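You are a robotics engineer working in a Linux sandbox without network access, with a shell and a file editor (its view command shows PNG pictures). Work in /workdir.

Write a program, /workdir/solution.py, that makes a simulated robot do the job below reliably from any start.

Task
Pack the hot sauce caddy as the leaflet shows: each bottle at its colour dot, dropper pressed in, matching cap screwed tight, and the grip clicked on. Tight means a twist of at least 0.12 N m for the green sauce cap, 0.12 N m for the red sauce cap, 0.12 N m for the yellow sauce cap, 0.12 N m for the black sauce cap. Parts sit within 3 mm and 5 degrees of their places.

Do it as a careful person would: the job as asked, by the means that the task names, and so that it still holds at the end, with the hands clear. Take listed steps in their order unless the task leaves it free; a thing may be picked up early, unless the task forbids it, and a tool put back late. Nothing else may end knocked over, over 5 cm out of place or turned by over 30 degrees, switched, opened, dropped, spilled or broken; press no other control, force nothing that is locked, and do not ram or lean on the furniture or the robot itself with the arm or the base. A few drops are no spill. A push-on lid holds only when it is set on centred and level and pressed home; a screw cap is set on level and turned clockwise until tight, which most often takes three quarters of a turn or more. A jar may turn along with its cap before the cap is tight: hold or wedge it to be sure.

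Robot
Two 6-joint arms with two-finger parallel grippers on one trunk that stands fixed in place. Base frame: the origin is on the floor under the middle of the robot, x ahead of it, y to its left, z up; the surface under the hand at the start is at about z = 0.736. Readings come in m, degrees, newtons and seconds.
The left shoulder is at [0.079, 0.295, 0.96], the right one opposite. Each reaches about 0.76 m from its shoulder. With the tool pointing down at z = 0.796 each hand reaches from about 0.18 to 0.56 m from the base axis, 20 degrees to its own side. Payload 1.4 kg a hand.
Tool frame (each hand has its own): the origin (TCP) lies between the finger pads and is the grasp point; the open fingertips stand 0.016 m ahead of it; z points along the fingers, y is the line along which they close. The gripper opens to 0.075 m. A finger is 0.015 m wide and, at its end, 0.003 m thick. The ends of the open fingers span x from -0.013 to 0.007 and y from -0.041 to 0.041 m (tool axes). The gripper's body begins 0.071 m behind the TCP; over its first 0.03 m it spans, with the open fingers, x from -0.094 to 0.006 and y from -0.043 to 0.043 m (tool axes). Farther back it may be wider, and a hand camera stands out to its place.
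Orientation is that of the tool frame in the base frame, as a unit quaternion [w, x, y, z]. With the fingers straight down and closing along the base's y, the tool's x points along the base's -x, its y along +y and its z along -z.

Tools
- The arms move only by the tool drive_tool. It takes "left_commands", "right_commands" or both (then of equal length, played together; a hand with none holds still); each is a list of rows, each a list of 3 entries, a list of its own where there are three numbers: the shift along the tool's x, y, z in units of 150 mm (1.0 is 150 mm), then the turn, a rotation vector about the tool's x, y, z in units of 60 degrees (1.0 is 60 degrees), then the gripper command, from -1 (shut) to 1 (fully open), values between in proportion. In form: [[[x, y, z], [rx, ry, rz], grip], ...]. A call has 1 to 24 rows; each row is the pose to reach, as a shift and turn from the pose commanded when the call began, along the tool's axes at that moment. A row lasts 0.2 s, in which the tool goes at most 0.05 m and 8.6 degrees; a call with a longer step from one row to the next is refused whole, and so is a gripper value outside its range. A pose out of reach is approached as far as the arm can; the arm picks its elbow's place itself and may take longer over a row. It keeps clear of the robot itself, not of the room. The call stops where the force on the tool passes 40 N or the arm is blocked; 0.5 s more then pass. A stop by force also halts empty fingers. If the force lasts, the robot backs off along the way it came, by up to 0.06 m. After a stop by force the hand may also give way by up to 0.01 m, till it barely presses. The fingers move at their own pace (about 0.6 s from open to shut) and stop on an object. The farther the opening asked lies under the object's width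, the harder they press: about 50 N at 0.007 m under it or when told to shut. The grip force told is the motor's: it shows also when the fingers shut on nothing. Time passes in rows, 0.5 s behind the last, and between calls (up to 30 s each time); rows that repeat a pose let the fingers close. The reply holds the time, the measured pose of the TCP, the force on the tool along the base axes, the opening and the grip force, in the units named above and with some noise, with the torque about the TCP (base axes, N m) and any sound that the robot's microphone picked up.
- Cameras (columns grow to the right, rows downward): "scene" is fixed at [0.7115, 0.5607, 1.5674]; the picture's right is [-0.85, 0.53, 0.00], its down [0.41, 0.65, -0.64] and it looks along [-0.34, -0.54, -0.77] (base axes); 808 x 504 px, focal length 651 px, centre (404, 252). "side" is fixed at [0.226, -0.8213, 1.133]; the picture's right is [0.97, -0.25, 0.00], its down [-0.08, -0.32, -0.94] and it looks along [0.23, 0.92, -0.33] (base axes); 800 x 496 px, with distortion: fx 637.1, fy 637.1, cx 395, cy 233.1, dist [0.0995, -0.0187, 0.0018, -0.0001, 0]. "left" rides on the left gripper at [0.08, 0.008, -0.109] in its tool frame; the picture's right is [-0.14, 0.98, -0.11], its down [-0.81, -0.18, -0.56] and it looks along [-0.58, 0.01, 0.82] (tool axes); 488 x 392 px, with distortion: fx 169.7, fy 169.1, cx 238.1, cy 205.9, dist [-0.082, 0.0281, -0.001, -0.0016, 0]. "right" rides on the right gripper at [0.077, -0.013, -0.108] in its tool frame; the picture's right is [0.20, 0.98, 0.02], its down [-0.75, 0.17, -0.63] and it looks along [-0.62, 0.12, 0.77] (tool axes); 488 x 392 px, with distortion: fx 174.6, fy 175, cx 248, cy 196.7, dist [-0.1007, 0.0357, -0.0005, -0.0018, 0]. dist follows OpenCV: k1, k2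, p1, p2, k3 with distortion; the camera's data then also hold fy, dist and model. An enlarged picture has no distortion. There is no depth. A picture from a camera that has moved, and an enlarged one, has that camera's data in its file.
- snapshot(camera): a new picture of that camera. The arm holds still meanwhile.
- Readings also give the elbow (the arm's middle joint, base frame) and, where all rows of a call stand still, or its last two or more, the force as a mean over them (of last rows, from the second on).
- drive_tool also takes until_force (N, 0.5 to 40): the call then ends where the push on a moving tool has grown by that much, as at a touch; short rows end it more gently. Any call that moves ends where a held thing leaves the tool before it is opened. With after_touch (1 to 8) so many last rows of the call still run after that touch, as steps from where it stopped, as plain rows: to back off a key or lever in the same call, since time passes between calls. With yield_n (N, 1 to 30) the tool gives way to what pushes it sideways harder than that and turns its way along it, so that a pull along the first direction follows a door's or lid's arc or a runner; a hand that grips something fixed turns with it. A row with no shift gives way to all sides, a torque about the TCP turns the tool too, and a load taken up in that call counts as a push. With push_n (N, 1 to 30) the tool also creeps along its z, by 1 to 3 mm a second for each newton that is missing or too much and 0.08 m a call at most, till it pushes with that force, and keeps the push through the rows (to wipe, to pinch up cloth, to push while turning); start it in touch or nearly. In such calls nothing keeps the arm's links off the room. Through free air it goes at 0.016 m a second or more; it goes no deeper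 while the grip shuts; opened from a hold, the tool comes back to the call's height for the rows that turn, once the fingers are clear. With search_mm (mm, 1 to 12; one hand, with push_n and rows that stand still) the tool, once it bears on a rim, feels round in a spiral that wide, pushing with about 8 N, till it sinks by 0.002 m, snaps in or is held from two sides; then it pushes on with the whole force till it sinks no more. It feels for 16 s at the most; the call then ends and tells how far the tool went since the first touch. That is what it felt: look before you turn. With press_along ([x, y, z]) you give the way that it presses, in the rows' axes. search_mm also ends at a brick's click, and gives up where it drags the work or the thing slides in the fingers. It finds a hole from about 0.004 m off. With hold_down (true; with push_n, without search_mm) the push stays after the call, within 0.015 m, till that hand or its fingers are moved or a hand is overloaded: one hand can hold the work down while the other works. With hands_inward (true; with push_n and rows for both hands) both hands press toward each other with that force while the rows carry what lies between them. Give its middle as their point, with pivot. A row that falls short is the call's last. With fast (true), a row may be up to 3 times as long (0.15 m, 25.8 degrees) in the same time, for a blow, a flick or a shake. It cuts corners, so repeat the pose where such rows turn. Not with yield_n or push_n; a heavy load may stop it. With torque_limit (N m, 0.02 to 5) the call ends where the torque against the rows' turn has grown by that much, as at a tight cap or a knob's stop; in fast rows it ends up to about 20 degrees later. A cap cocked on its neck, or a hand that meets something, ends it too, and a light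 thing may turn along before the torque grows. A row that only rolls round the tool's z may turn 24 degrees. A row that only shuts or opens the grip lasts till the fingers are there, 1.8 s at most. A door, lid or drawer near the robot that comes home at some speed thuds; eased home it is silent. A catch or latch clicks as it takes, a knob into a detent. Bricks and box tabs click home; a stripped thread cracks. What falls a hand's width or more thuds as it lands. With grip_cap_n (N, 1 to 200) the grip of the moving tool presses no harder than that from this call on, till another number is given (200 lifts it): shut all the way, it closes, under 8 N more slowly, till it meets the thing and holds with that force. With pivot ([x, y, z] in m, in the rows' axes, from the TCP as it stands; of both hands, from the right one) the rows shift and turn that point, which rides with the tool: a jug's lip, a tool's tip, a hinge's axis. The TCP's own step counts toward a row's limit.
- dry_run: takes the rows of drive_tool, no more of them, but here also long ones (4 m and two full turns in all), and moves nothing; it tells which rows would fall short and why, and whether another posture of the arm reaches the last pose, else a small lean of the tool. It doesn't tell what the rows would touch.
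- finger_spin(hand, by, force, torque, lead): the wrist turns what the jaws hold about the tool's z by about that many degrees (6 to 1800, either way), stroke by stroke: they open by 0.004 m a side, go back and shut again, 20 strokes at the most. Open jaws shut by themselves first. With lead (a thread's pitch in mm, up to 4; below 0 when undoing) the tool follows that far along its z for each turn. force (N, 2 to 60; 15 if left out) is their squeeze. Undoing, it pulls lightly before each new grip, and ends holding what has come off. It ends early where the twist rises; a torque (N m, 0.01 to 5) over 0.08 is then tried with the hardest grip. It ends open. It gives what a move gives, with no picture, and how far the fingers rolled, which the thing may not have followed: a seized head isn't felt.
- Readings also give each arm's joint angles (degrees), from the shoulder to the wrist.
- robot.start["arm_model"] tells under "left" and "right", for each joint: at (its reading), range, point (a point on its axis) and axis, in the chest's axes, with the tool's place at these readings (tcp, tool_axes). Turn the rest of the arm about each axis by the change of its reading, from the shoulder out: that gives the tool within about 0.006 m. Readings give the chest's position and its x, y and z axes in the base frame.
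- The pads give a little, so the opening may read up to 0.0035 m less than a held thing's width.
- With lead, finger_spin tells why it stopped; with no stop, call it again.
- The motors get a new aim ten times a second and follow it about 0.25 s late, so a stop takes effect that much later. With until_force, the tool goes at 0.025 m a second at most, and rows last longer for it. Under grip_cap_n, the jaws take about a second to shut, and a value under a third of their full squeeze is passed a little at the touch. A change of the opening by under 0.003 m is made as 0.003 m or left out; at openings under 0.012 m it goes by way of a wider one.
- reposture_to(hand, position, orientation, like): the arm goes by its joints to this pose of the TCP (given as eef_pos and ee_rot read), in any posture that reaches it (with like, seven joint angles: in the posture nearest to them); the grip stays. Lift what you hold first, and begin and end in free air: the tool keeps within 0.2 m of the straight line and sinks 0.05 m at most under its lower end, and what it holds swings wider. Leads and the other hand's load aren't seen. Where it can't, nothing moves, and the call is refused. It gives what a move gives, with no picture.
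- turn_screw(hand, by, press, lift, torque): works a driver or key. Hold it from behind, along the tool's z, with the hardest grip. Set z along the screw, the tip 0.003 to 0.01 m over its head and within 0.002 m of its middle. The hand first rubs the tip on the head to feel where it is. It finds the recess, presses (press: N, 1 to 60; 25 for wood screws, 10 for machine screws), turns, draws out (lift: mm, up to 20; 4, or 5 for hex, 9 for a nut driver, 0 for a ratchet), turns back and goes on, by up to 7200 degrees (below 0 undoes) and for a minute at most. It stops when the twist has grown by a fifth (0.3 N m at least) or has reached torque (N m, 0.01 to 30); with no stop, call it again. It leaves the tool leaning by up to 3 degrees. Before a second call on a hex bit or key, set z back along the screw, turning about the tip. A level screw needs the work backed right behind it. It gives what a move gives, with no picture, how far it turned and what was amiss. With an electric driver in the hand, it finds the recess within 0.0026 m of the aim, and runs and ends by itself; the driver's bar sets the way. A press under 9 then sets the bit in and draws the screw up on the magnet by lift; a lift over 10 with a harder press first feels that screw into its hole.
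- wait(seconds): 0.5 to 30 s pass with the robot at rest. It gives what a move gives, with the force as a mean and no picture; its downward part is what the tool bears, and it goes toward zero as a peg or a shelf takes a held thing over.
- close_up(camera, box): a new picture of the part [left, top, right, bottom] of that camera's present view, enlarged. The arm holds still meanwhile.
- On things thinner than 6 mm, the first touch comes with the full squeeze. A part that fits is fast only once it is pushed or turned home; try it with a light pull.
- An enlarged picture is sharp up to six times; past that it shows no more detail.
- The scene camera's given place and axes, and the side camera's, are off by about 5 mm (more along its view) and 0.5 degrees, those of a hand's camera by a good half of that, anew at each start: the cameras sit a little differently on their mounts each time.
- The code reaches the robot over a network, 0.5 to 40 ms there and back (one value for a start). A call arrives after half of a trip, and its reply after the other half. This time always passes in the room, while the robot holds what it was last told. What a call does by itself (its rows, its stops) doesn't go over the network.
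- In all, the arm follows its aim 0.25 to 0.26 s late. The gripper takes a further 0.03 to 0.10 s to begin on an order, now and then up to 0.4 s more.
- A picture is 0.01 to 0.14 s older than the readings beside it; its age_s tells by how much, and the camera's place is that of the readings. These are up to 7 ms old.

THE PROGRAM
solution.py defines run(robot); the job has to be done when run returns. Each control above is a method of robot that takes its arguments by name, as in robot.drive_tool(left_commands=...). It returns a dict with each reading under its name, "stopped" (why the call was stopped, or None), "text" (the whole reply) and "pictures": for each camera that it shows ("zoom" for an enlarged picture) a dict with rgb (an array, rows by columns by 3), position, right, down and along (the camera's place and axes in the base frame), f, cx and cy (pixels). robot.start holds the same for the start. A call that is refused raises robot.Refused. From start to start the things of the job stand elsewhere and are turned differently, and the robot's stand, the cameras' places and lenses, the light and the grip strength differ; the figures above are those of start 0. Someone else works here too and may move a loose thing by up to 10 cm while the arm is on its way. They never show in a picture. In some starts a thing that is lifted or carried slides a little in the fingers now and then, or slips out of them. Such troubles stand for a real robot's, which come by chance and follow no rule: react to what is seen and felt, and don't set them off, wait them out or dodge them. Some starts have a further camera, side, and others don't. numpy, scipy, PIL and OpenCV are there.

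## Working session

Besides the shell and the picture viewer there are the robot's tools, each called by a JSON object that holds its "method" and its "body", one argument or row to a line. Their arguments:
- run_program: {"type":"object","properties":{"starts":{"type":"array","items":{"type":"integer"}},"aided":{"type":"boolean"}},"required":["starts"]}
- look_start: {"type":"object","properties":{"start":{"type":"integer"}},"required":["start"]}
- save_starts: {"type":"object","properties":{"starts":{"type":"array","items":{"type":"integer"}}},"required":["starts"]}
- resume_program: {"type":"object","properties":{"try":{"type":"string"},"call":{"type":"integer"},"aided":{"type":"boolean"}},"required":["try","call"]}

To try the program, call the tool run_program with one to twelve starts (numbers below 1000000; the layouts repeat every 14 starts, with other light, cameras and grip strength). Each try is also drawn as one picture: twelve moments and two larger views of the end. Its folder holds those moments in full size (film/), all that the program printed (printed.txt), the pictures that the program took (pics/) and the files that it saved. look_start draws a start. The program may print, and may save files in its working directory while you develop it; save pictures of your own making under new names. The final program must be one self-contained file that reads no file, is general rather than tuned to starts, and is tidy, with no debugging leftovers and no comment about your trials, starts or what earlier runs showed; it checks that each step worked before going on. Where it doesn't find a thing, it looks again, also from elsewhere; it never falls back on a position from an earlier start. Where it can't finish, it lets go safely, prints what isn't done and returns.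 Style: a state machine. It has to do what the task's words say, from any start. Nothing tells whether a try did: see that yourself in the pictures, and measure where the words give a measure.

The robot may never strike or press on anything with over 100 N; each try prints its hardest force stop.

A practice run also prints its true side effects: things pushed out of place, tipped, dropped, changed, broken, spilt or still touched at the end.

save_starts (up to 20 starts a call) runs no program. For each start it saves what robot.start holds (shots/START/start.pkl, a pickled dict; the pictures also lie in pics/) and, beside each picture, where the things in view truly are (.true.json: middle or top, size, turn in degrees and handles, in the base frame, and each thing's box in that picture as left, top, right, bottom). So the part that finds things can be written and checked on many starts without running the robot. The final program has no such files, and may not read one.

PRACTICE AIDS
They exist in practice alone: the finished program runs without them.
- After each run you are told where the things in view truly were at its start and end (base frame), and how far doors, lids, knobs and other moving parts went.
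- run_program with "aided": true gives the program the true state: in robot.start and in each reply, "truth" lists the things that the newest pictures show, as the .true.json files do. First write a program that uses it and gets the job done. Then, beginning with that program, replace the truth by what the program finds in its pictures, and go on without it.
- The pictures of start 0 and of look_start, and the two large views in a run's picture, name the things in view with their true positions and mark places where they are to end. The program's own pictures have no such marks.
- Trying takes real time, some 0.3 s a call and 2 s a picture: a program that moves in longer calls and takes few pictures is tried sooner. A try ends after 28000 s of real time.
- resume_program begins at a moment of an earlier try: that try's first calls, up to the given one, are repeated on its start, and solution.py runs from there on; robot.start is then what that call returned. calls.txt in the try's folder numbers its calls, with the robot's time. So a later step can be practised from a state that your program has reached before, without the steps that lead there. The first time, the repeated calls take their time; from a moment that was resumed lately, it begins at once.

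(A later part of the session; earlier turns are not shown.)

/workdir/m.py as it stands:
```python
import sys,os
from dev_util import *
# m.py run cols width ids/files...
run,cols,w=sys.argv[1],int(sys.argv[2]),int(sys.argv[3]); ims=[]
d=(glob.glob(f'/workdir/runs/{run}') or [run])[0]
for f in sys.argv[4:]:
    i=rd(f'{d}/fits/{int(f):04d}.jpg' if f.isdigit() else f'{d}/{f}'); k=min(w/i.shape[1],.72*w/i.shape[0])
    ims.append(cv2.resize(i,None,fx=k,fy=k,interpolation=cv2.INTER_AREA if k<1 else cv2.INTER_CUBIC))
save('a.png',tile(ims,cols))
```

View /workdir/tmp/a.png

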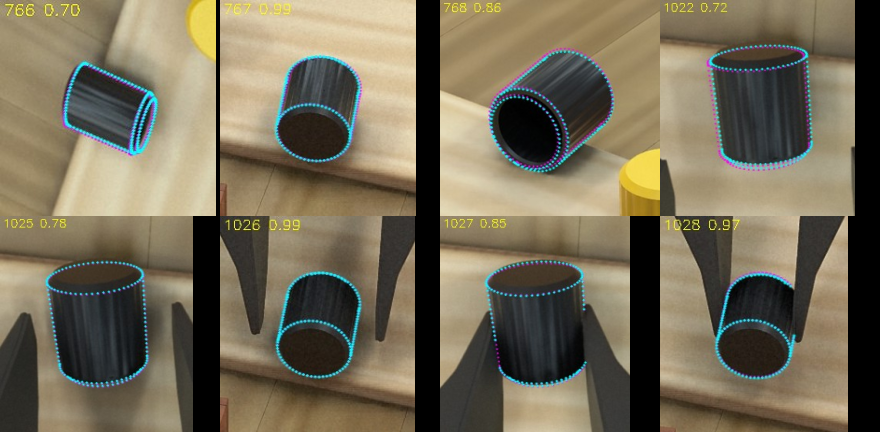

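```bash
cd /workdir && ./L 038_start5 130 211 230; grep -h "peck\|down \|held low\|held tall" runs/03[58]_*/log.txt | grep -A3 "held low\|held tall" | grep -v "^--\|held" | awk '{print}' | sed 's/  */ /g;s/\[ /[/g' | cut -c1-90 | grep -v "down" | head -60
```

```text
[144] put down caddy [393.1 9.7 782.1] yaw 0.1 tilt 0.0 | true [397.0 0.0 775.0] yaw 0.0 tilt 0
[144] STATE DOTS t 64 cpu 26 mb 517
[148] dots [[2.0, 1.0, 0.0, 3.0], [0.0, 9.0, 0.0, 3.0], [0.0, 0.0, 10.0, 5.0], [0.0, 0.0, 0.0, 15.0]] [(np.float64(26.0), (1, 0, 2, 3)), (np.float64(36.0), (0, 1, 2, 3))]
[148] STATE DIVIDERS t 64 cpu 26 mb 517
[148] fetch low divider direct 3.0 plan 3.0 right [18.2 0.0 40.3] slant 0 goal [393.1 9.8 773.4] 0
[158] grasp low divider [513.8 -189.3 782.3] yaw -82.3 tilt 0.1 | true [517.0 -196.0 781.0] yaw 98.0 tilt 0 gap 5.5 of 6.2
[162] held low divider [511.1 -189.8 802.6] yaw -82.4 tilt 0.2 | true [513.0 -196.0 801.0] yaw 98.0 tilt 0 [-0.5 -0.1 0.1] [-0.5 0.5 1.4]
[172] line_up 14.67 low divider [392.0 3.6 854.7] yaw 90.1 tilt 1.5 | true [393.0 -3.0 852.0] yaw -90.0 tilt 2 || caddy [394.3 9.8 781.8] yaw -0.4 tilt 0.0 | true [397.0 0.0 775.0] yaw 0.0 tilt 0
[188] line_up 0.70 low divider [394.6 9.8 836.7] yaw 89.6 tilt 0.1 | true [396.0 4.0 834.0] yaw -90.0 tilt 1 || caddy [394.5 9.8 781.5] yaw -0.4 tilt 0.1 | true [397.0 0.0 775.0] yaw 0.0 tilt 0
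[196] peck 0 [-0.5 0.3 47.8] t[0.5 -0.2] y-0.0 of 49.6 [-1.6 -1.6 0.2]
[197] peck 0 [-1.0 0.7 46.4] t[0.6 -0.3] y-0.0 of 49.6 [-2.4 -2.9 0.0]
[198] down [-1.5 1.3 41.0] t[-0.2 0.3] y0.0 [0.4 0.7 15.2]
[198] TROUBLE DIVIDERS the low divider is stuck on its way in
[198] STATE RECOVER t 117 cpu 30 mb 517
[200] regain left [0.1 0.0 0.1 -0.1 0.1 0.0]
[206] regain right [0.0 -0.4 0.0 0.3 0.1 -0.1]
[209] STATE SURVEY t 136 cpu 31 mb 517
[211] STOPPED stopped in row 13 (right hand): the held thing left the tool; the commanded pose is now the measured one
[211] TEXT heard: thud
[211] TEXT stopped in row 13 (right hand): the held thing left the tool; the commanded pose is now the measured one
[211] TROUBLE SURVEY the right arm was stopped: stopped in row 13 (right hand): the held thing left the tool; the commanded pose is now the measured one
[211] STATE RECOVER t 142 cpu 31 mb 517
[187] peck 0 [-0.8 0.8 42.6] t[0.3 -0.4] y-0.2 of 45.1 [-1.3 -1.1 0.5]
[188] peck 0 [-0.8 0.9 42.5] t[0.3 -0.4] y-0.2 of 45.1 [-0.5 -0.8 1.0]
[241] peck 0 [-0.8 -0.1 43.1] t[0.4 0.2] y0.1 of 45.1 [-0.6 -0.7 0.2]
[242] peck 0 [-0.9 -0.2 41.6] t[0.5 0.2] y0.1 of 45.1 [-0.8 -0.7 -0.1]
[249] peck 0 [-0.4 0.7 42.6] t[-0.0 -0.2] y0.1 of 44.8 [-1.8 -2.3 0.4]
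[250] peck 0 [-0.4 0.7 42.6] t[-0.0 -0.2] y0.1 of 44.8 [-1.2 -1.4 0.4]
[331] peck 0 [-0.5 -0.6 44.0] t[0.1 0.2] y-0.1 of 44.8 [-0.7 -0.1 0.3]
[332] peck 0 [-0.5 -0.6 43.8] t[0.1 0.2] y-0.1 of 44.8 [-0.2 0.0 0.7]
[358] peck 2 [1.3 0.4 44.3] t[-0.2 -0.1] y0.1 of 44.8 [-1.4 -1.0 0.8]
[299] peck 0 [0.3 0.4 44.7] t[0.0 0.0] y-0.0 of 47.3 [-0.6 -0.1 1.0]
[397] peck 0 [-0.4 -0.3 46.7] t[-0.0 -0.1] y0.2 of 47.4 [-1.6 -1.4 -0.3]
[398] peck 0 [-0.6 -0.1 46.7] t[-0.0 -0.1] y0.2 of 47.4 [-0.3 -0.3 0.2]
[408] peck 1 [-1.7 0.1 44.7] t[0.3 -0.0] y0.1 of 47.4 [-1.2 -0.8 -0.1]
[172] peck 0 [-0.7 0.6 44.2] t[0.2 -0.5] y0.0 of 47.0 [-0.5 -0.2 1.1]
[247] peck 0 [-0.7 -0.4 42.4] t[0.3 0.2] y0.2 of 46.9 [-1.1 -1.1 -0.7]
[299] peck 0 [-1.8 0.4 41.8] t[0.7 -0.6] of 46.9 [-1.9 1.1 -1.7]
[182] peck 0 [1.2 -0.7 42.5] t[-0.4 0.0] y0.1 of 45.8 [-1.2 -1.3 0.8]
[246] peck 0 [0.9 0.6 41.3] t[-0.7 -0.5] y-0.1 of 45.8 [-1.1 -1.3 -0.6]
[298] peck 0 [0.7 -0.6 41.0] t[-0.2 0.3] of 45.8 [-1.3 0.5 -1.5]
[184] peck 0 [-0.5 0.5 44.2] t[0.1 -0.5] y-0.0 of 45.7 [-0.9 -0.4 1.3]
[185] peck 0 [-0.7 0.6 43.0] t[0.2 -0.6] y-0.0 of 45.7 [-1.1 -0.6 1.0]
[238] peck 0 [0.2 -0.2 44.9] t[0.0 -0.2] y-0.0 of 45.7 [-0.3 -0.7 0.6]
[239] peck 0 [-0.4 -0.9 41.1] t[0.3 0.1] y-0.1 of 45.7 [-1.3 -0.9 -0.5]
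[192] peck 0 [-0.7 0.7 47.8] t[0.2 -0.0] y-0.0 of 51.0 [-1.4 -1.5 0.1]
[248] peck 0 [-0.4 -0.3 49.4] t[0.1 -0.1] y-0.1 of 51.0 [-0.3 -0.1 0.3]
[249] peck 0 [-0.9 -0.7 47.8] t[0.3 0.0] y-0.1 of 51.0 [-0.6 -0.3 -0.6]
[196] peck 0 [-0.8 0.6 49.5] t[0.0 -0.3] y-0.0 of 49.8 [-0.6 -0.5 1.0]
[197] peck 0 [-1.0 1.1 47.9] t[0.1 -0.4] y-0.0 of 49.8 [-0.9 -1.0 0.7]
[203] peck 1 [0.3 -0.1 49.5] t[-0.2 -0.1] y-0.1 of 49.8 [-1.3 -1.4 0.1]
[420] peck 0 [-1.1 -0.6 46.1] t[0.3 0.3] y-0.1 of 49.9 [-1.6 -0.7 -1.0]
[471] peck 0 [-0.6 -0.1 47.6] t[0.2 -0.3] of 49.9 [-1.2 0.5 -2.1]
[202] peck 0 [1.0 -1.6 45.7] t[-0.6 0.4] y-0.1 of 44.9 [-1.3 -0.6 1.5]
[203] peck 0 [1.2 -1.6 45.7] t[-0.6 0.4] y-0.1 of 44.9 [-2.4 -1.6 2.5]
[210] peck 1 [1.4 -1.6 45.6] t[-0.6 0.4] y-0.1 of 44.9 [-1.6 -1.6 2.0]
[272] peck 0 [-1.0 -0.1 43.3] t[0.4 0.1] y-0.1 of 44.9 [-0.3 -0.7 0.7]
[273] peck 0 [-1.3 -0.2 40.8] t[0.6 0.2] y-0.1 of 44.9 [-1.1 -1.0 -0.1]
[188] peck 0 [-0.7 0.7 48.3] t[0.5 -0.3] y0.1 of 50.1 [-0.7 -1.1 0.8]
[189] peck 0 [-0.7 0.7 48.3] t[0.4 -0.3] y0.1 of 50.1 [-0.2 -0.6 0.9]
[203] peck 1 [-0.4 0.6 48.7] t[-0.1 -0.0] y0.0 of 50.1 [-1.1 -0.5 0.5]
[283] peck 0 [-1.0 -1.1 47.2] t[0.4 0.1] y-0.2 of 50.1 [-0.4 -0.7 0.1]
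[335] peck 0 [-1.5 1.0 47.1] t[0.5 -0.2] of 50.1 [-1.2 0.3 -1.9]
[203] peck 0 [-0.7 0.6 43.0] t[0.1 -0.0] y-0.1 of 45.1 [-0.9 -0.5 1.1]
[204] peck 0 [-0.7 0.6 43.0] t[0.1 -0.0] y-0.1 of 45.1 [-1.1 -1.2 0.8]
[209] peck 1 [-0.5 0.3 43.7] t[-0.0 0.1] y-0.1 of 45.1 [-0.4 -0.2 0.8]
[280] peck 0 [-0.6 -0.5 40.5] t[0.6 0.3] y0.0 of 45.0 [-0.7 -0.7 0.1]
[342] peck 0 [-1.5 0.8 39.4] t[0.5 -0.5] of 45.1 [-2.5 2.5 -1.9]
[293] peck 0 [0.1 0.4 45.0] t[-0.2 -0.5] y-0.1 of 47.3 [-1.2 0.1 0.8]
[294] peck 0 [0.2 0.6 43.6] t[-0.2 -0.6] y-0.1 of 47.3 [-1.3 0.5 0.6]
[354] peck 0 [-0.4 -0.3 45.3] t[0.0 -0.1] y0.0 of 47.4 [-1.6 -0.9 0.1]
[355] peck 0 [-0.4 -0.2 45.2] t[0.0 -0.1] y0.0 of 47.4 [-0.8 -0.5 -0.3]
[359] peck 1 [-0.0 0.3 47.4] t[-0.1 -0.3] y0.0 of 47.4 [0.2 -0.0 0.9]
[185] peck 0 [-0.6 1.0 40.8] t[-0.0 -0.2] y-0.1 of 44.0 [-1.3 -1.4 0.8]
[247] peck 0 [-0.9 -0.5 40.8] t[0.4 0.6] y-0.0 of 44.0 [-1.0 -1.1 -0.1]
[300] peck 0 [-1.7 1.2 39.6] t[0.4 -0.4] of 44.0 [-0.8 0.5 -1.5]
[285] peck 0 [-0.9 1.2 40.6] t[0.5 -0.4] y0.0 of 44.9 [-1.6 -1.8 0.3]
[354] peck 0 [-1.3 -0.9 39.0] t[0.3 0.5] y0.1 of 44.8 [-2.3 -2.2 -1.6]
[518] peck 0 [-1.1 1.2 41.2] t[0.4 -0.5] of 44.8 [-0.7 0.9 -0.8]
[185] peck 0 [-0.4 0.7 42.1] t[0.3 -0.0] y0.1 of 45.7 [-0.9 -0.4 1.4]
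[252] peck 0 [-0.1 -0.2 43.7] t[-0.0 0.1] y0.2 of 45.7 [-1.4 -0.9 0.1]
[253] peck 0 [-0.2 -0.3 42.8] t[0.1 0.1] y0.2 of 45.7 [-1.5 -1.0 -0.2]
```

```bash
cd /workdir && awk '{n=substr($1,2)+0} (n>=0&&n<=198)' runs/038_start5/log.txt | grep "fit caddy\|fit low\|found caddy\|grasp caddy\|held caddy" | sed 's/  */ /g;s/\[ /[/g'| cut -c1-200; grep -h "put down caddy" runs/03[58]_*/log.txt | sed 's/  */ /g;s/\[ /[/g'
```

```text
[44] fit caddy x2 12 #3 le 0.91/0.8 d32.4 #4 ri 0.97/1.0 d42.6 #5 sc 0.99/1.0 d25.3 #6 si 0.98/1.0 d32.5
[44] found caddy [525.6 39.7 777.5] yaw -79.4 tilt 0.0 | true [528.0 37.0 775.0] yaw -79.0 tilt 0
[66] fit low divider x2 0 #27 sc !0.21/0.9 d0.0
[70] fit low divider x2 30 #28 le 0.79/1.0 d14.6 #29 ri 0.80/0.7 d19.7 #30 sc 0.93/1.0 d22.5 #31 si 0.80/1.0 d11.9
[115] fit caddy x2 58 #71 le 0.97/1.0 d7.9 #72 ri 0.96/1.0 d13.3 #73 sc 0.91/0.3 d12.5 #74 si 0.97/1.0 d11.8
[120] grasp caddy [525.7 42.9 776.9] yaw -79.4 tilt 0.0 | true [528.0 38.0 775.0] yaw -79.0 tilt 0 gap 8.2 of 8.1
[125] fit caddy x2 22 #75 le 0.94/0.9 d2.9 #76 ri 0.94/0.8 d1.0 #77 sc 0.90/0.3 d2.1 #78 si 0.96/0.9 d3.3
[125] held caddy [525.8 44.2 790.8] yaw -79.6 tilt 0.4 | true [528.0 38.0 788.0] yaw -80.0 tilt 1 [0.4 -0.0 0.1] [0.4 0.5 0.4]
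[130] fit caddy x2 74 #79 le 0.88/0.4 d8.9 #80 ri 0.94/0.8 d6.0 #81 sc 0.88/0.7 d9.3 #82 si 0.95/0.9 d9.2
[144] fit caddy x2 4 #83 le 0.77/0.4 d3.6 #84 ri !0.40/1.0 d3.4 #85 sc !0.35/0.7 d3.3 #86 si !0.42/1.0 d3.7
[154] fit low divider x2 8 #87 le 0.91/0.8 d2.0 #88 ri 0.95/0.7 d2.9 #89 si 0.91/0.7 d1.1
[162] fit low divider x2 11 #90 le 0.92/0.8 d2.2 #91 ri 0.95/0.6 d1.7 #92 si 0.94/0.8 d2.3
[168] fit caddy x2 69 #93 le 0.96/0.9 d2.9 #94 ri 0.87/0.9 d3.9 #95 sc !0.37/0.9 d1.3 #96 si !0.37/1.0 d1.2
[172] fit low divider x2 16 #97 le 0.83/0.4 d3.4 #98 ri 0.83/0.6 d3.5 #99 sc 0.97/0.8 d3.5 #100 si 0.84/0.6 d3.5
[184] fit caddy x2 21 #101 le 0.96/0.8 d0.9 #102 ri 0.87/0.9 d1.2 #103 sc !0.32/0.9 d0.3 #104 si !0.37/0.9 d0.3
[188] fit low divider x2 7 #105 le 0.89/0.4 d0.4 #106 ri 0.81/0.6 d0.3 #107 sc 0.97/0.8 d0.4 #108 si 0.91/0.6 d0.4
[139] put down caddy [389.9 0.2 763.6] yaw 0.0 tilt 0.0 | true [389.0 -1.0 762.0] yaw 0.0 tilt 0
[137] put down caddy [389.5 -24.8 766.8] yaw 0.1 tilt 0.0 | true [387.0 -26.0 766.0] yaw 0.0 tilt 0
[244] put down caddy [391.1 105.1 775.5] yaw -0.2 tilt 0.0 | true [388.0 103.0 774.0] yaw 180.0 tilt 0
[132] put down caddy [391.4 30.7 770.5] yaw 0.0 tilt 0.0 | true [387.0 27.0 771.0] yaw 0.0 tilt 0
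[138] put down caddy [388.9 15.6 768.8] yaw 179.9 tilt 0.0 | true [387.0 16.0 769.0] yaw 0.0 tilt 0
[132] put down caddy [398.9 48.3 761.7] yaw -0.1 tilt 0.0 | true [397.0 52.0 760.0] yaw 0.0 tilt 0
[135] put down caddy [391.7 -44.1 770.9] yaw 0.3 tilt 0.0 | true [392.0 -48.0 769.0] yaw -180.0 tilt 0
[132] put down caddy [395.6 3.8 779.6] yaw -0.6 tilt 0.0 | true [396.0 0.0 775.0] yaw 0.0 tilt 0
[135] put down caddy [391.0 19.9 764.2] yaw 6.2 tilt 0.0 | true [390.0 20.0 762.0] yaw 6.0 tilt 0
[135] put down caddy [390.9 56.8 767.9] yaw 0.2 tilt 0.0 | true [388.0 54.0 768.0] yaw 0.0 tilt 0
[140] put down caddy [391.2 -0.3 763.7] yaw 0.1 tilt 0.0 | true [389.0 -2.0 762.0] yaw 0.0 tilt 0
[251] put down caddy [390.5 106.9 775.4] yaw -0.1 tilt 0.0 | true [389.0 105.0 774.0] yaw -180.0 tilt 0
[143] put down caddy [390.3 -27.1 757.8] yaw -0.2 tilt 0.0 | true [388.0 -26.0 756.0] yaw 0.0 tilt 0
[245] put down caddy [389.3 -10.3 774.0] yaw -0.2 tilt 0.0 | true [387.0 -11.0 773.0] yaw 180.0 tilt 0
[131] put down caddy [400.5 49.2 761.8] yaw -0.2 tilt 0.0 | true [399.0 53.0 760.0] yaw 0.0 tilt 0
[144] put down caddy [393.1 9.7 782.1] yaw 0.1 tilt 0.0 | true [397.0 0.0 775.0] yaw 0.0 tilt 0
[139] put down caddy [390.2 20.8 764.2] yaw -174.0 tilt 0.0 | true [387.0 23.0 762.0] yaw 6.0 tilt 0
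[133] put down caddy [390.2 -0.5 777.3] yaw 0.1 tilt 0.0 | true [386.0 -1.0 777.0] yaw -180.0 tilt 0
[143] put down caddy [389.9 -40.3 768.4] yaw -0.0 tilt 0.0 | true [386.0 -41.0 768.0] yaw 180.0 tilt 0
[134] put down caddy [390.4 56.2 768.1] yaw 0.0 tilt 0.0 | true [387.0 54.0 768.0] yaw 0.0 tilt 0
```

```bash
cd /workdir && python m.py 038_start5 3 400 83 84 85 93 94 96; sed -n '/^class Estimator/,$p' src/20_vision.py | head -150
```

```text
class Estimator:
    """A Kalman filter over the errors of all frames and the kit's size.

    x is the estimate being tried; it is drawn toward the kept one, whose covariance is P.
    """

    def __init__(self):
        self.x, self.kept, self.P = np.zeros(1), np.zeros(1), np.array([[0.06 ** 2]])
        self.size, self.members = 1.0, []

    @property
    def scale(self):
        return self.size * np.exp(self.x[0])

    def add(self, member, count):
        self.members.append(member)
        self.restore((np.pad(self.x, (0, count)), np.pad(self.P, (0, count))))
        return slice(len(self.x) - count, len(self.x))

    def reset(self, slots, sigma):
        self.fade(slots, 0, sigma)

    def fade(self, slots, keep, sigma):
        self.P[slots, :] *= keep
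        self.P[:, slots] *= keep
        self.P[slots, slots] += np.diag(np.square(sigma)) * (1 - keep ** 2)

    def solve(self, H, g):
        """One Gauss-Newton step on measurements with information H and pull g."""
        used = np.flatnonzero(np.diag(H) > 1e-6)
        H = H[np.ix_(used, used)]
        damping = inv(np.eye(len(used)) + H @ self.P[np.ix_(used, used)])
        pull = damping @ (g[used] + H @ (self.x - self.kept)[used])
        self.x = self.kept + self.P[:, used] @ pull
        self.surprise, self.gain = pull @ (self.x - self.kept)[used], (damping @ H, used)

    def outcome(self):
        """The state that the last step has led to."""
        gain, used = self.gain
        P = self.P - self.P[:, used] @ gain @ self.P[used]
        return self.x, (P + P.T) / 2

    def state(self):
        return self.kept, self.P

    def restore(self, state):
        self.kept, self.P = state
        self.x = self.kept

    def commit(self):
        for member in self.members:
            member.absorb()
        self.size = self.scale
        self.restore((np.zeros(len(self.x)), self.P))


class Body:
    """A shape in a frame."""

    def __init__(self, shape, frame, offset=np.eye(4)):
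        self.shape, self.frame, self.offset = shape, frame, offset

    @property
    def scale(self):
        return self.frame.estimator.scale if self.shape.scaled else 1.0

    @property
    def pose(self):
        return self.frame.world() @ self.offset

    @property
    def sized(self):
        return self.pose * [self.scale, self.scale, self.scale, 1]

    @property
    def centre(self):
        return apply(self.sized, [self.shape.centre])[0]

    @property
    def radius(self):
        return self.shape.radius * self.scale

    def hides(self, points, eye, grow):
        hidden = np.zeros(len(points), bool)
        sized = self.sized
        centre = apply(sized, [self.shape.centre])[0]
        near = norm(np.cross(unit(points - eye), centre - eye)) < self.radius + 2 * abs(grow)
        if near.any():
            local = apply(inv(sized), np.vstack([points[near], eye]))
            hidden[near] = self.shape.hides(local[:-1], local[-1], grow)
        return hidden


# ---------------------------------------------------------------- pictures

def camera_pose(picture):
    u, _, vt = np.linalg.svd(np.column_stack([picture["right"], picture["down"], picture["along"]]))
    return pose(u @ vt, picture["position"])


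# For each tint, the mean and the spread of log(red/green), log(green/blue) and log(brightness).
TINTS = {"green": ((-0.28, 0.8, 4.65), (0.2, 0.32, 0.5)), "red": ((1.08, 0.25, 4.6), (0.3, 0.45, 0.55)),
         "yellow": ((0.28, 1.3, 5.15), (0.16, 0.45, 0.4)), "black": ((0.2, 0.17, 4.1), (0.22, 0.24, 0.4)),
         "white": ((0.04, 0.07, 5.35), (0.1, 0.11, 0.42)), "dark wood": ((0.38, 0.36, 4.5), (0.15, 0.22, 0.38)),
         "pale wood": ((0.2, 0.38, 5.1), (0.14, 0.2, 0.45))}


def likeness(rgb, tint):
    """How much colours look like a tint, from 0 to 1."""
    mean, sigma = np.float32(TINTS[tint])
    ratios = np.log(np.float32(rgb) + 15) @ np.float32([[1, 0, 0.5], [-1, 1, 0.5], [0, -1, 0]])
    return np.exp(-0.5 * np.sum(((ratios - mean) / sigma) ** 2, -1))


class View:
    """A picture without distortion, and the frame of the camera that took it."""

    BINS = 12

    def __init__(self, picture, frame):
        self.frame, self.rgb, self.f = frame, np.ascontiguousarray(picture["rgb"]), picture["f"]
        self.centre = np.array([picture["cx"], picture["cy"]]) - 0.5
        if picture.get("dist") is not None:
            K = np.array([[self.f, 0, self.centre[0]], [0, self.f, self.centre[1]], [0, 0, 1]])
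            lens = K.copy()
            lens[1, 1] = picture["fy"]
            self.rgb = cv2.undistort(self.rgb, lens, np.array(picture["dist"], float), None, K)
        self.size = np.array(self.rgb.shape[1::-1])
        self._ridges, self._tints = {}, {}

    @cached_property
    def tone(self):
        return cv2.GaussianBlur(22 * np.sqrt(self.rgb.astype(np.float32) + 12), (0, 0), 0.8)

    @property
    def eye(self):
        return self.frame.world()[:3, 3]

    def project(self, points, T=None):
        """Pixels and depths of world points."""
        local = apply(inv(self.frame.world() if T is None else T), points)
        depth = np.maximum(local[..., 2], 1e-3)
        return self.f * local[..., :2] / depth[..., None] + self.centre, depth

    def inside(self, pixels, margin=3):
        return ((pixels >= margin) & (pixels < self.size - 1 - margin)).all(-1)

    def shows(self, pixels):
        """Whether each of a grid of pixels is on the picture, of which a wide view may leave parts blank."""
        return cv2.remap(self.rgb, pixels, None, cv2.INTER_NEAREST).max(-1) > 6
```

View /workdir/tmp/a.png

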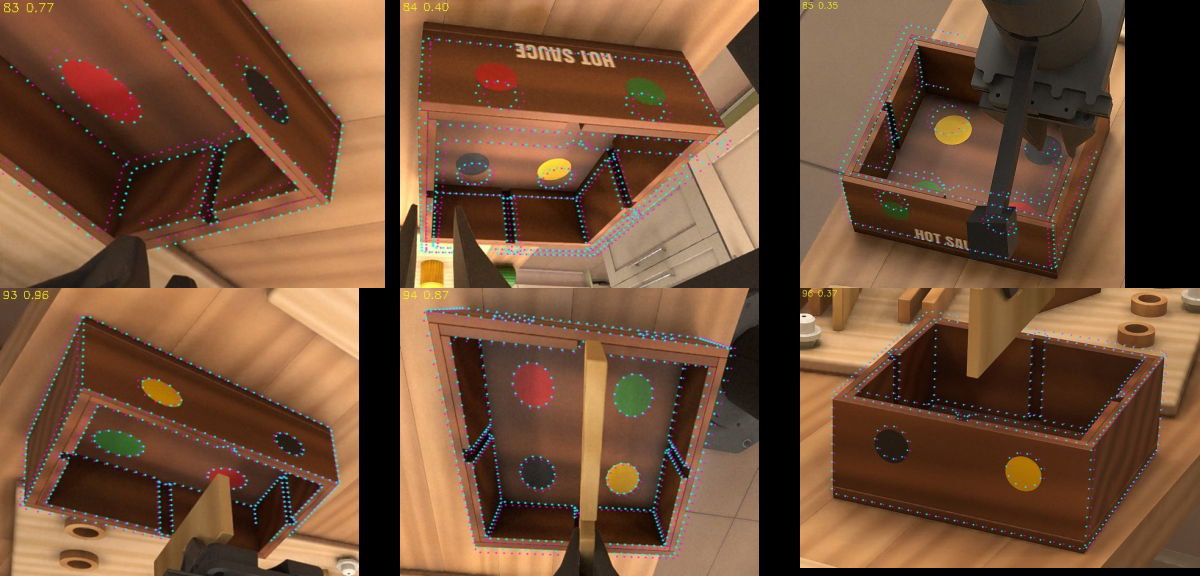

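```bash
cd /workdir && ./L 038_start10 300 470 170 | grep -v STATE | head -34; echo ....;  ./L 038_start10 1090 1420 200 | grep -v "STATE\|regain" | head -30
```

```text
[309] inserted [0.4 -0.3 -0.1] t[0.0 0.2] y0.0 low divider [389.8 107.6 777.9] yaw -90.0 tilt 0.2 | true [388.0 106.0 777.0] yaw 90.0 tilt 0 || caddy [389.6 107.2 775.5] 
[309] judge low divider True [0.4 -0.3 -0.1] t[0.0 0.2] y0.0
[309] fetch tall divider direct 1.7 plan 1.7 right [-0.0 -6.7 164.8] slant 45 goal [389.6 107.2 755.4] 0
[324] grasp tall divider [631.4 -43.6 845.1] yaw -70.3 tilt 0.1 | true [631.0 -46.0 845.0] yaw 110.0 tilt 0 gap 49.1 of 49.3
[329] held tall divider [630.4 -46.1 866.6] yaw -70.1 tilt 0.5 | true [629.0 -47.0 866.0] yaw 110.0 tilt 1 [-0.1 -0.1 0.1] [-1.7 0.2 1.8]
[337] line_up 5.79 tall divider [392.0 110.0 904.8] yaw -0.5 tilt 1.7 | true [391.0 107.0 903.0] yaw 180.0 tilt 1 || caddy [389.4 107.1 775.2] yaw -0.0 tilt 0.0 | true [3
[345] line_up 1.02 tall divider [389.8 106.4 891.5] yaw -0.0 tilt 0.3 | true [389.0 104.0 890.0] yaw -180.0 tilt 1 || caddy [389.5 107.1 775.3] yaw -0.0 tilt 0.0 | true [
[353] line_up 0.35 tall divider [389.4 106.6 891.6] yaw 0.1 tilt 0.3 | true [388.0 104.0 890.0] yaw -180.0 tilt 1 || caddy [389.5 107.1 775.3] yaw -0.0 tilt 0.1 | true [3
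[354] peck 0 [-0.4 -0.3 45.3] t[0.0 -0.1] y0.0 of 47.4 [-1.6 -0.9 0.1]
[355] peck 0 [-0.4 -0.2 45.2] t[0.0 -0.1] y0.0 of 47.4 [-0.8 -0.5 -0.3]
[359] peck 1 [-0.0 0.3 47.4] t[-0.1 -0.3] y0.0 of 47.4 [0.2 -0.0 0.9]
[360] peck 1 [-0.4 0.1 45.5] t[0.0 -0.1] y-0.0 of 47.4 [-0.9 -0.9 0.4]
[365] peck 2 [-0.2 -0.3 47.3] t[-0.2 -0.1] y0.0 of 47.4 [-0.4 -0.7 0.8]
[366] peck 2 [-0.2 -0.3 47.2] t[-0.2 -0.1] y0.0 of 47.4 [-0.6 -0.4 1.1]
[369] peck 3 [-0.2 0.5 46.2] t[-0.1 -0.2] y0.1 of 47.4 [-0.6 -0.6 0.4]
[370] peck 3 [-0.3 0.7 46.2] t[-0.1 -0.2] y0.1 of 47.4 [-0.6 -0.7 0.8]
[376] regain right [-0.1 -0.1 -0.1 0.1 0.1 -0.0]
[381] peck 4 [-0.7 0.2 46.8] t[-0.1 -0.2] y-0.1 of 47.4 [-1.4 -0.5 0.8]
[382] peck 4 [-0.7 0.2 46.8] t[-0.1 -0.2] y-0.1 of 47.4 [-1.0 -1.1 1.1]
[396] peck 5 [-1.5 -1.9 47.7] t[-0.1 0.1] y-0.1 of 47.4 [-0.9 -1.1 1.3]
[397] peck 5 [-1.6 -2.0 47.6] t[-0.1 0.1] y-0.1 of 47.4 [-1.2 -1.6 1.0]
[411] peck 6 [-1.2 0.6 46.4] t[-0.1 -0.3] y0.1 of 47.4 [-2.0 -1.9 0.8]
[412] peck 6 [-1.2 0.6 46.3] t[-0.1 -0.3] y0.1 of 47.4 [-1.9 -1.8 1.2]
[426] peck 7 [-1.4 -1.4 47.8] t[0.1 0.0] y-0.1 of 47.4 [-2.1 -1.9 0.7]
[427] peck 7 [-1.4 -1.4 47.8] t[0.1 0.0] y-0.1 of 47.4 [-1.8 -1.5 0.9]
[428] TROUBLE DIVIDERS the tall divider doesn't enter its seat
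[430] regain left [0.1 -0.0 0.0 -0.0 -0.1 -0.0]
[436] regain right [-0.0 0.0 0.2 -0.1 -0.0 0.0]
....
[1104] TROUBLE DROPPERS the dropper isn't where it was
[1168] press 3 [0.4 -0.4 1.1] t[0.3 0.2] [-0.2 0.2 1.0] []
[1169] press 6 [0.4 -0.4 1.1] t[0.3 0.2] [1.1 -0.8 5.3] []
[1170] press 9 [0.4 -0.4 1.1] t[0.3 0.2] [0.8 -0.3 7.8] []
[1171] press 12 [0.4 -0.4 1.1] t[0.3 0.2] [0.4 -0.3 11.2] []
[1172] press 15 [0.4 -0.4 1.1] t[0.3 0.2] [0.2 0.2 14.2] []
[1173] press 18 [0.4 -0.4 1.1] t[0.3 0.2] [-0.4 0.2 15.8] []
[1174] TEXT heard: snap
[1174] press 21 [0.4 -0.4 1.1] t[0.3 0.2] [0.9 -0.2 19.8] ['snap']
[1183] judge dropper True [0.6 -0.5 -0.1] t[0.1 0.1]
[1183] fetch dropper direct 4.0 plan 4.0 right [-6.7 0.0 24.0] slant 45 goal [361.0 77.0 886.8] 0
[1195] TROUBLE DROPPERS the fingers missed the dropper
[1238] fetch dropper direct 4.3 plan 4.3 right [-4.8 -4.7 24.0] slant 45 goal [360.8 77.0 886.7] 0
[1251] TROUBLE DROPPERS the fingers missed the dropper
[1296] fetch dropper direct 5.8 plan 5.8 right [-4.8 -4.7 24.0] slant 45 goal [360.9 77.0 886.6] 0
[1311] grasp dropper [675.4 -69.3 763.8] yaw -6.5 tilt 0.3 | true [673.0 -68.0 766.0] yaw 113.0 tilt 2 gap 11.1 of 12.7
[1315] held dropper [675.7 -68.7 780.3] yaw -6.3 tilt 0.8 | true [672.0 -68.0 782.0] yaw 113.0 tilt 2 [0.0 -0.8 -0.0] [-2.2 -0.2 0.1]
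[1315] TROUBLE DROPPERS the dropper can't be set down as it is held
[1349] TROUBLE DROPPERS the dropper can't be set down as it is held
[1381] TROUBLE DROPPERS the dropper can't be set down as it is held
[1404] put down dropper [372.7 -264.4 757.8] yaw -30.8 tilt 51.6 | true [372.0 -268.0 756.0] yaw 109.0 tilt 52
```

```bash
cd /workdir && cat src/00_base.py | sed -n 1,104p | grep -n "^def \|^import\|^from\|^[A-Z]" ; cat tmp/pk.py; cat tmp/sol_dev.py; cat loadsrc.py; sed -n 1,40p runs/040_start0/solution.py
```

```text
2:import contextlib
3:import itertools
4:import os
5:from collections import Counter, namedtuple
6:from enum import Enum, auto
7:from functools import cache, cached_property
8:from types import SimpleNamespace
12:import cv2
13:import numpy as np
14:from scipy.sparse.csgraph import dijkstra
15:from scipy.spatial import ConvexHull
16:from scipy.spatial.transform import Rotation
20:MM = 1e-3
21:DEG = np.pi / 180
22:UP = np.array([0.0, 0.0, 1.0])
28:def norm(v):
32:def unit(v):
37:def wrap(angle):
41:def heading(v):
45:def rot(axis, angle):
57:def to_matrix(rotvec):
61:def to_rotvec(R):
65:def swing(a, b):
74:def pose(R=np.eye(3), p=(0, 0, 0)):
81:def shifted(T, by):
85:def apply(T, points):
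90:def tilt_of(T):
94:def cross_matrix(v):
98:def circle(count):
103:def corners(x, y, z):
exec(open('/workdir/loadsrc.py').read())
os.chdir('/workdir/tmp')
def desc(p): return 'inf' if not np.isfinite(p.cost) else '%.1f %s slant %.0f w%.0f goal %s yaw %.0f tilt %.0f'%(p.cost,p.arm.side[0],180-tilt_of(p.hold)/DEG,p.width/MM,np.int32(p.goal[:2,3]/MM),heading(p.goal[:3,0])/DEG,tilt_of(p.goal)/DEG)
def prepared(s):
    job,_=restore(SimpleNamespace(),'/workdir/tmp/d%d/ck/0000.pkl'%s); st=job.station; P=job.planner; P.without=None
    b=P.berthing(); st.spots.append(st.caddy.spot()); st.attach(st.caddy,st.table,spread(1,0,0,1),b.goal); job.b=b
    return job,st,P
if __name__=='__main__':
  for s in map(int,sys.argv[1:]):
    job,st,P=prepared(s); t0=time.time()
    d=st.tall.shape.distance(apply(inv(st.tall.sized)@st.low.sized,LOW_DIVIDER.cloud)).min()*st.scale
    a=P.transfer(st.low,[st.low.seat],.024,.052); b=Planner(st,st.tall).transfer(st.low,[st.low.seat],.024,.052)
    print(s,'berth',desc(job.b),'| d %.0f low %.1f without %.1f'%(d/MM,a.cost,b.cost),'| park',desc(P.staging(st.tall,[st.low,st.caddy])) if a.cost>b.cost+1 else '','%.0fs'%(time.time()-t0))
exec(open('/workdir/loadsrc.py').read())
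def run(robot): dev_run(robot)
import glob
for _f in sorted(glob.glob('/workdir/src/*.py'))+['/workdir/devlib.py']: exec(compile(open(_f).read(),_f,'exec'))
exec(open('/workdir/loadsrc.py').read())
def rows(a,qs): return [[(T[:3,3]/.15).tolist(),(to_rotvec(T[:3,:3])/(60*DEG)).tolist(),-.15] for T in inv(a.forward(a.aim))@a.forward(np.array(qs))]
def run(robot):
    st=Station(robot); l,r=st.arms; k=int(os.getcwd()[-1])%2
    for a in st.arms: a.regain_aim(); a.opening=.032; a.send(np.linspace(a.q,np.array([0,0,95,70,90,0])*DEG,20))
    if k: l,r=r,l
    f=open('res.txt','w')
    for i,p in list(enumerate(np.load('/workdir/tmp/pairs.npy')))[k::2]:
        L,R=p[:6],p[6:12]; R0=R*[0,1,1,1,1,1]
        try: t=robot.dry_run(**{l.side+'_commands':rows(l,[*np.linspace(l.aim,L,5)[1:],L,L]),r.side+'_commands':rows(r,[*np.linspace(r.aim,R0,4)[1:],*np.linspace(R0,R,4)[1:]])})['text']
        except robot.Refused as e: t='REF '+str(e)
        print(i,repr(t),file=f,flush=True)
```

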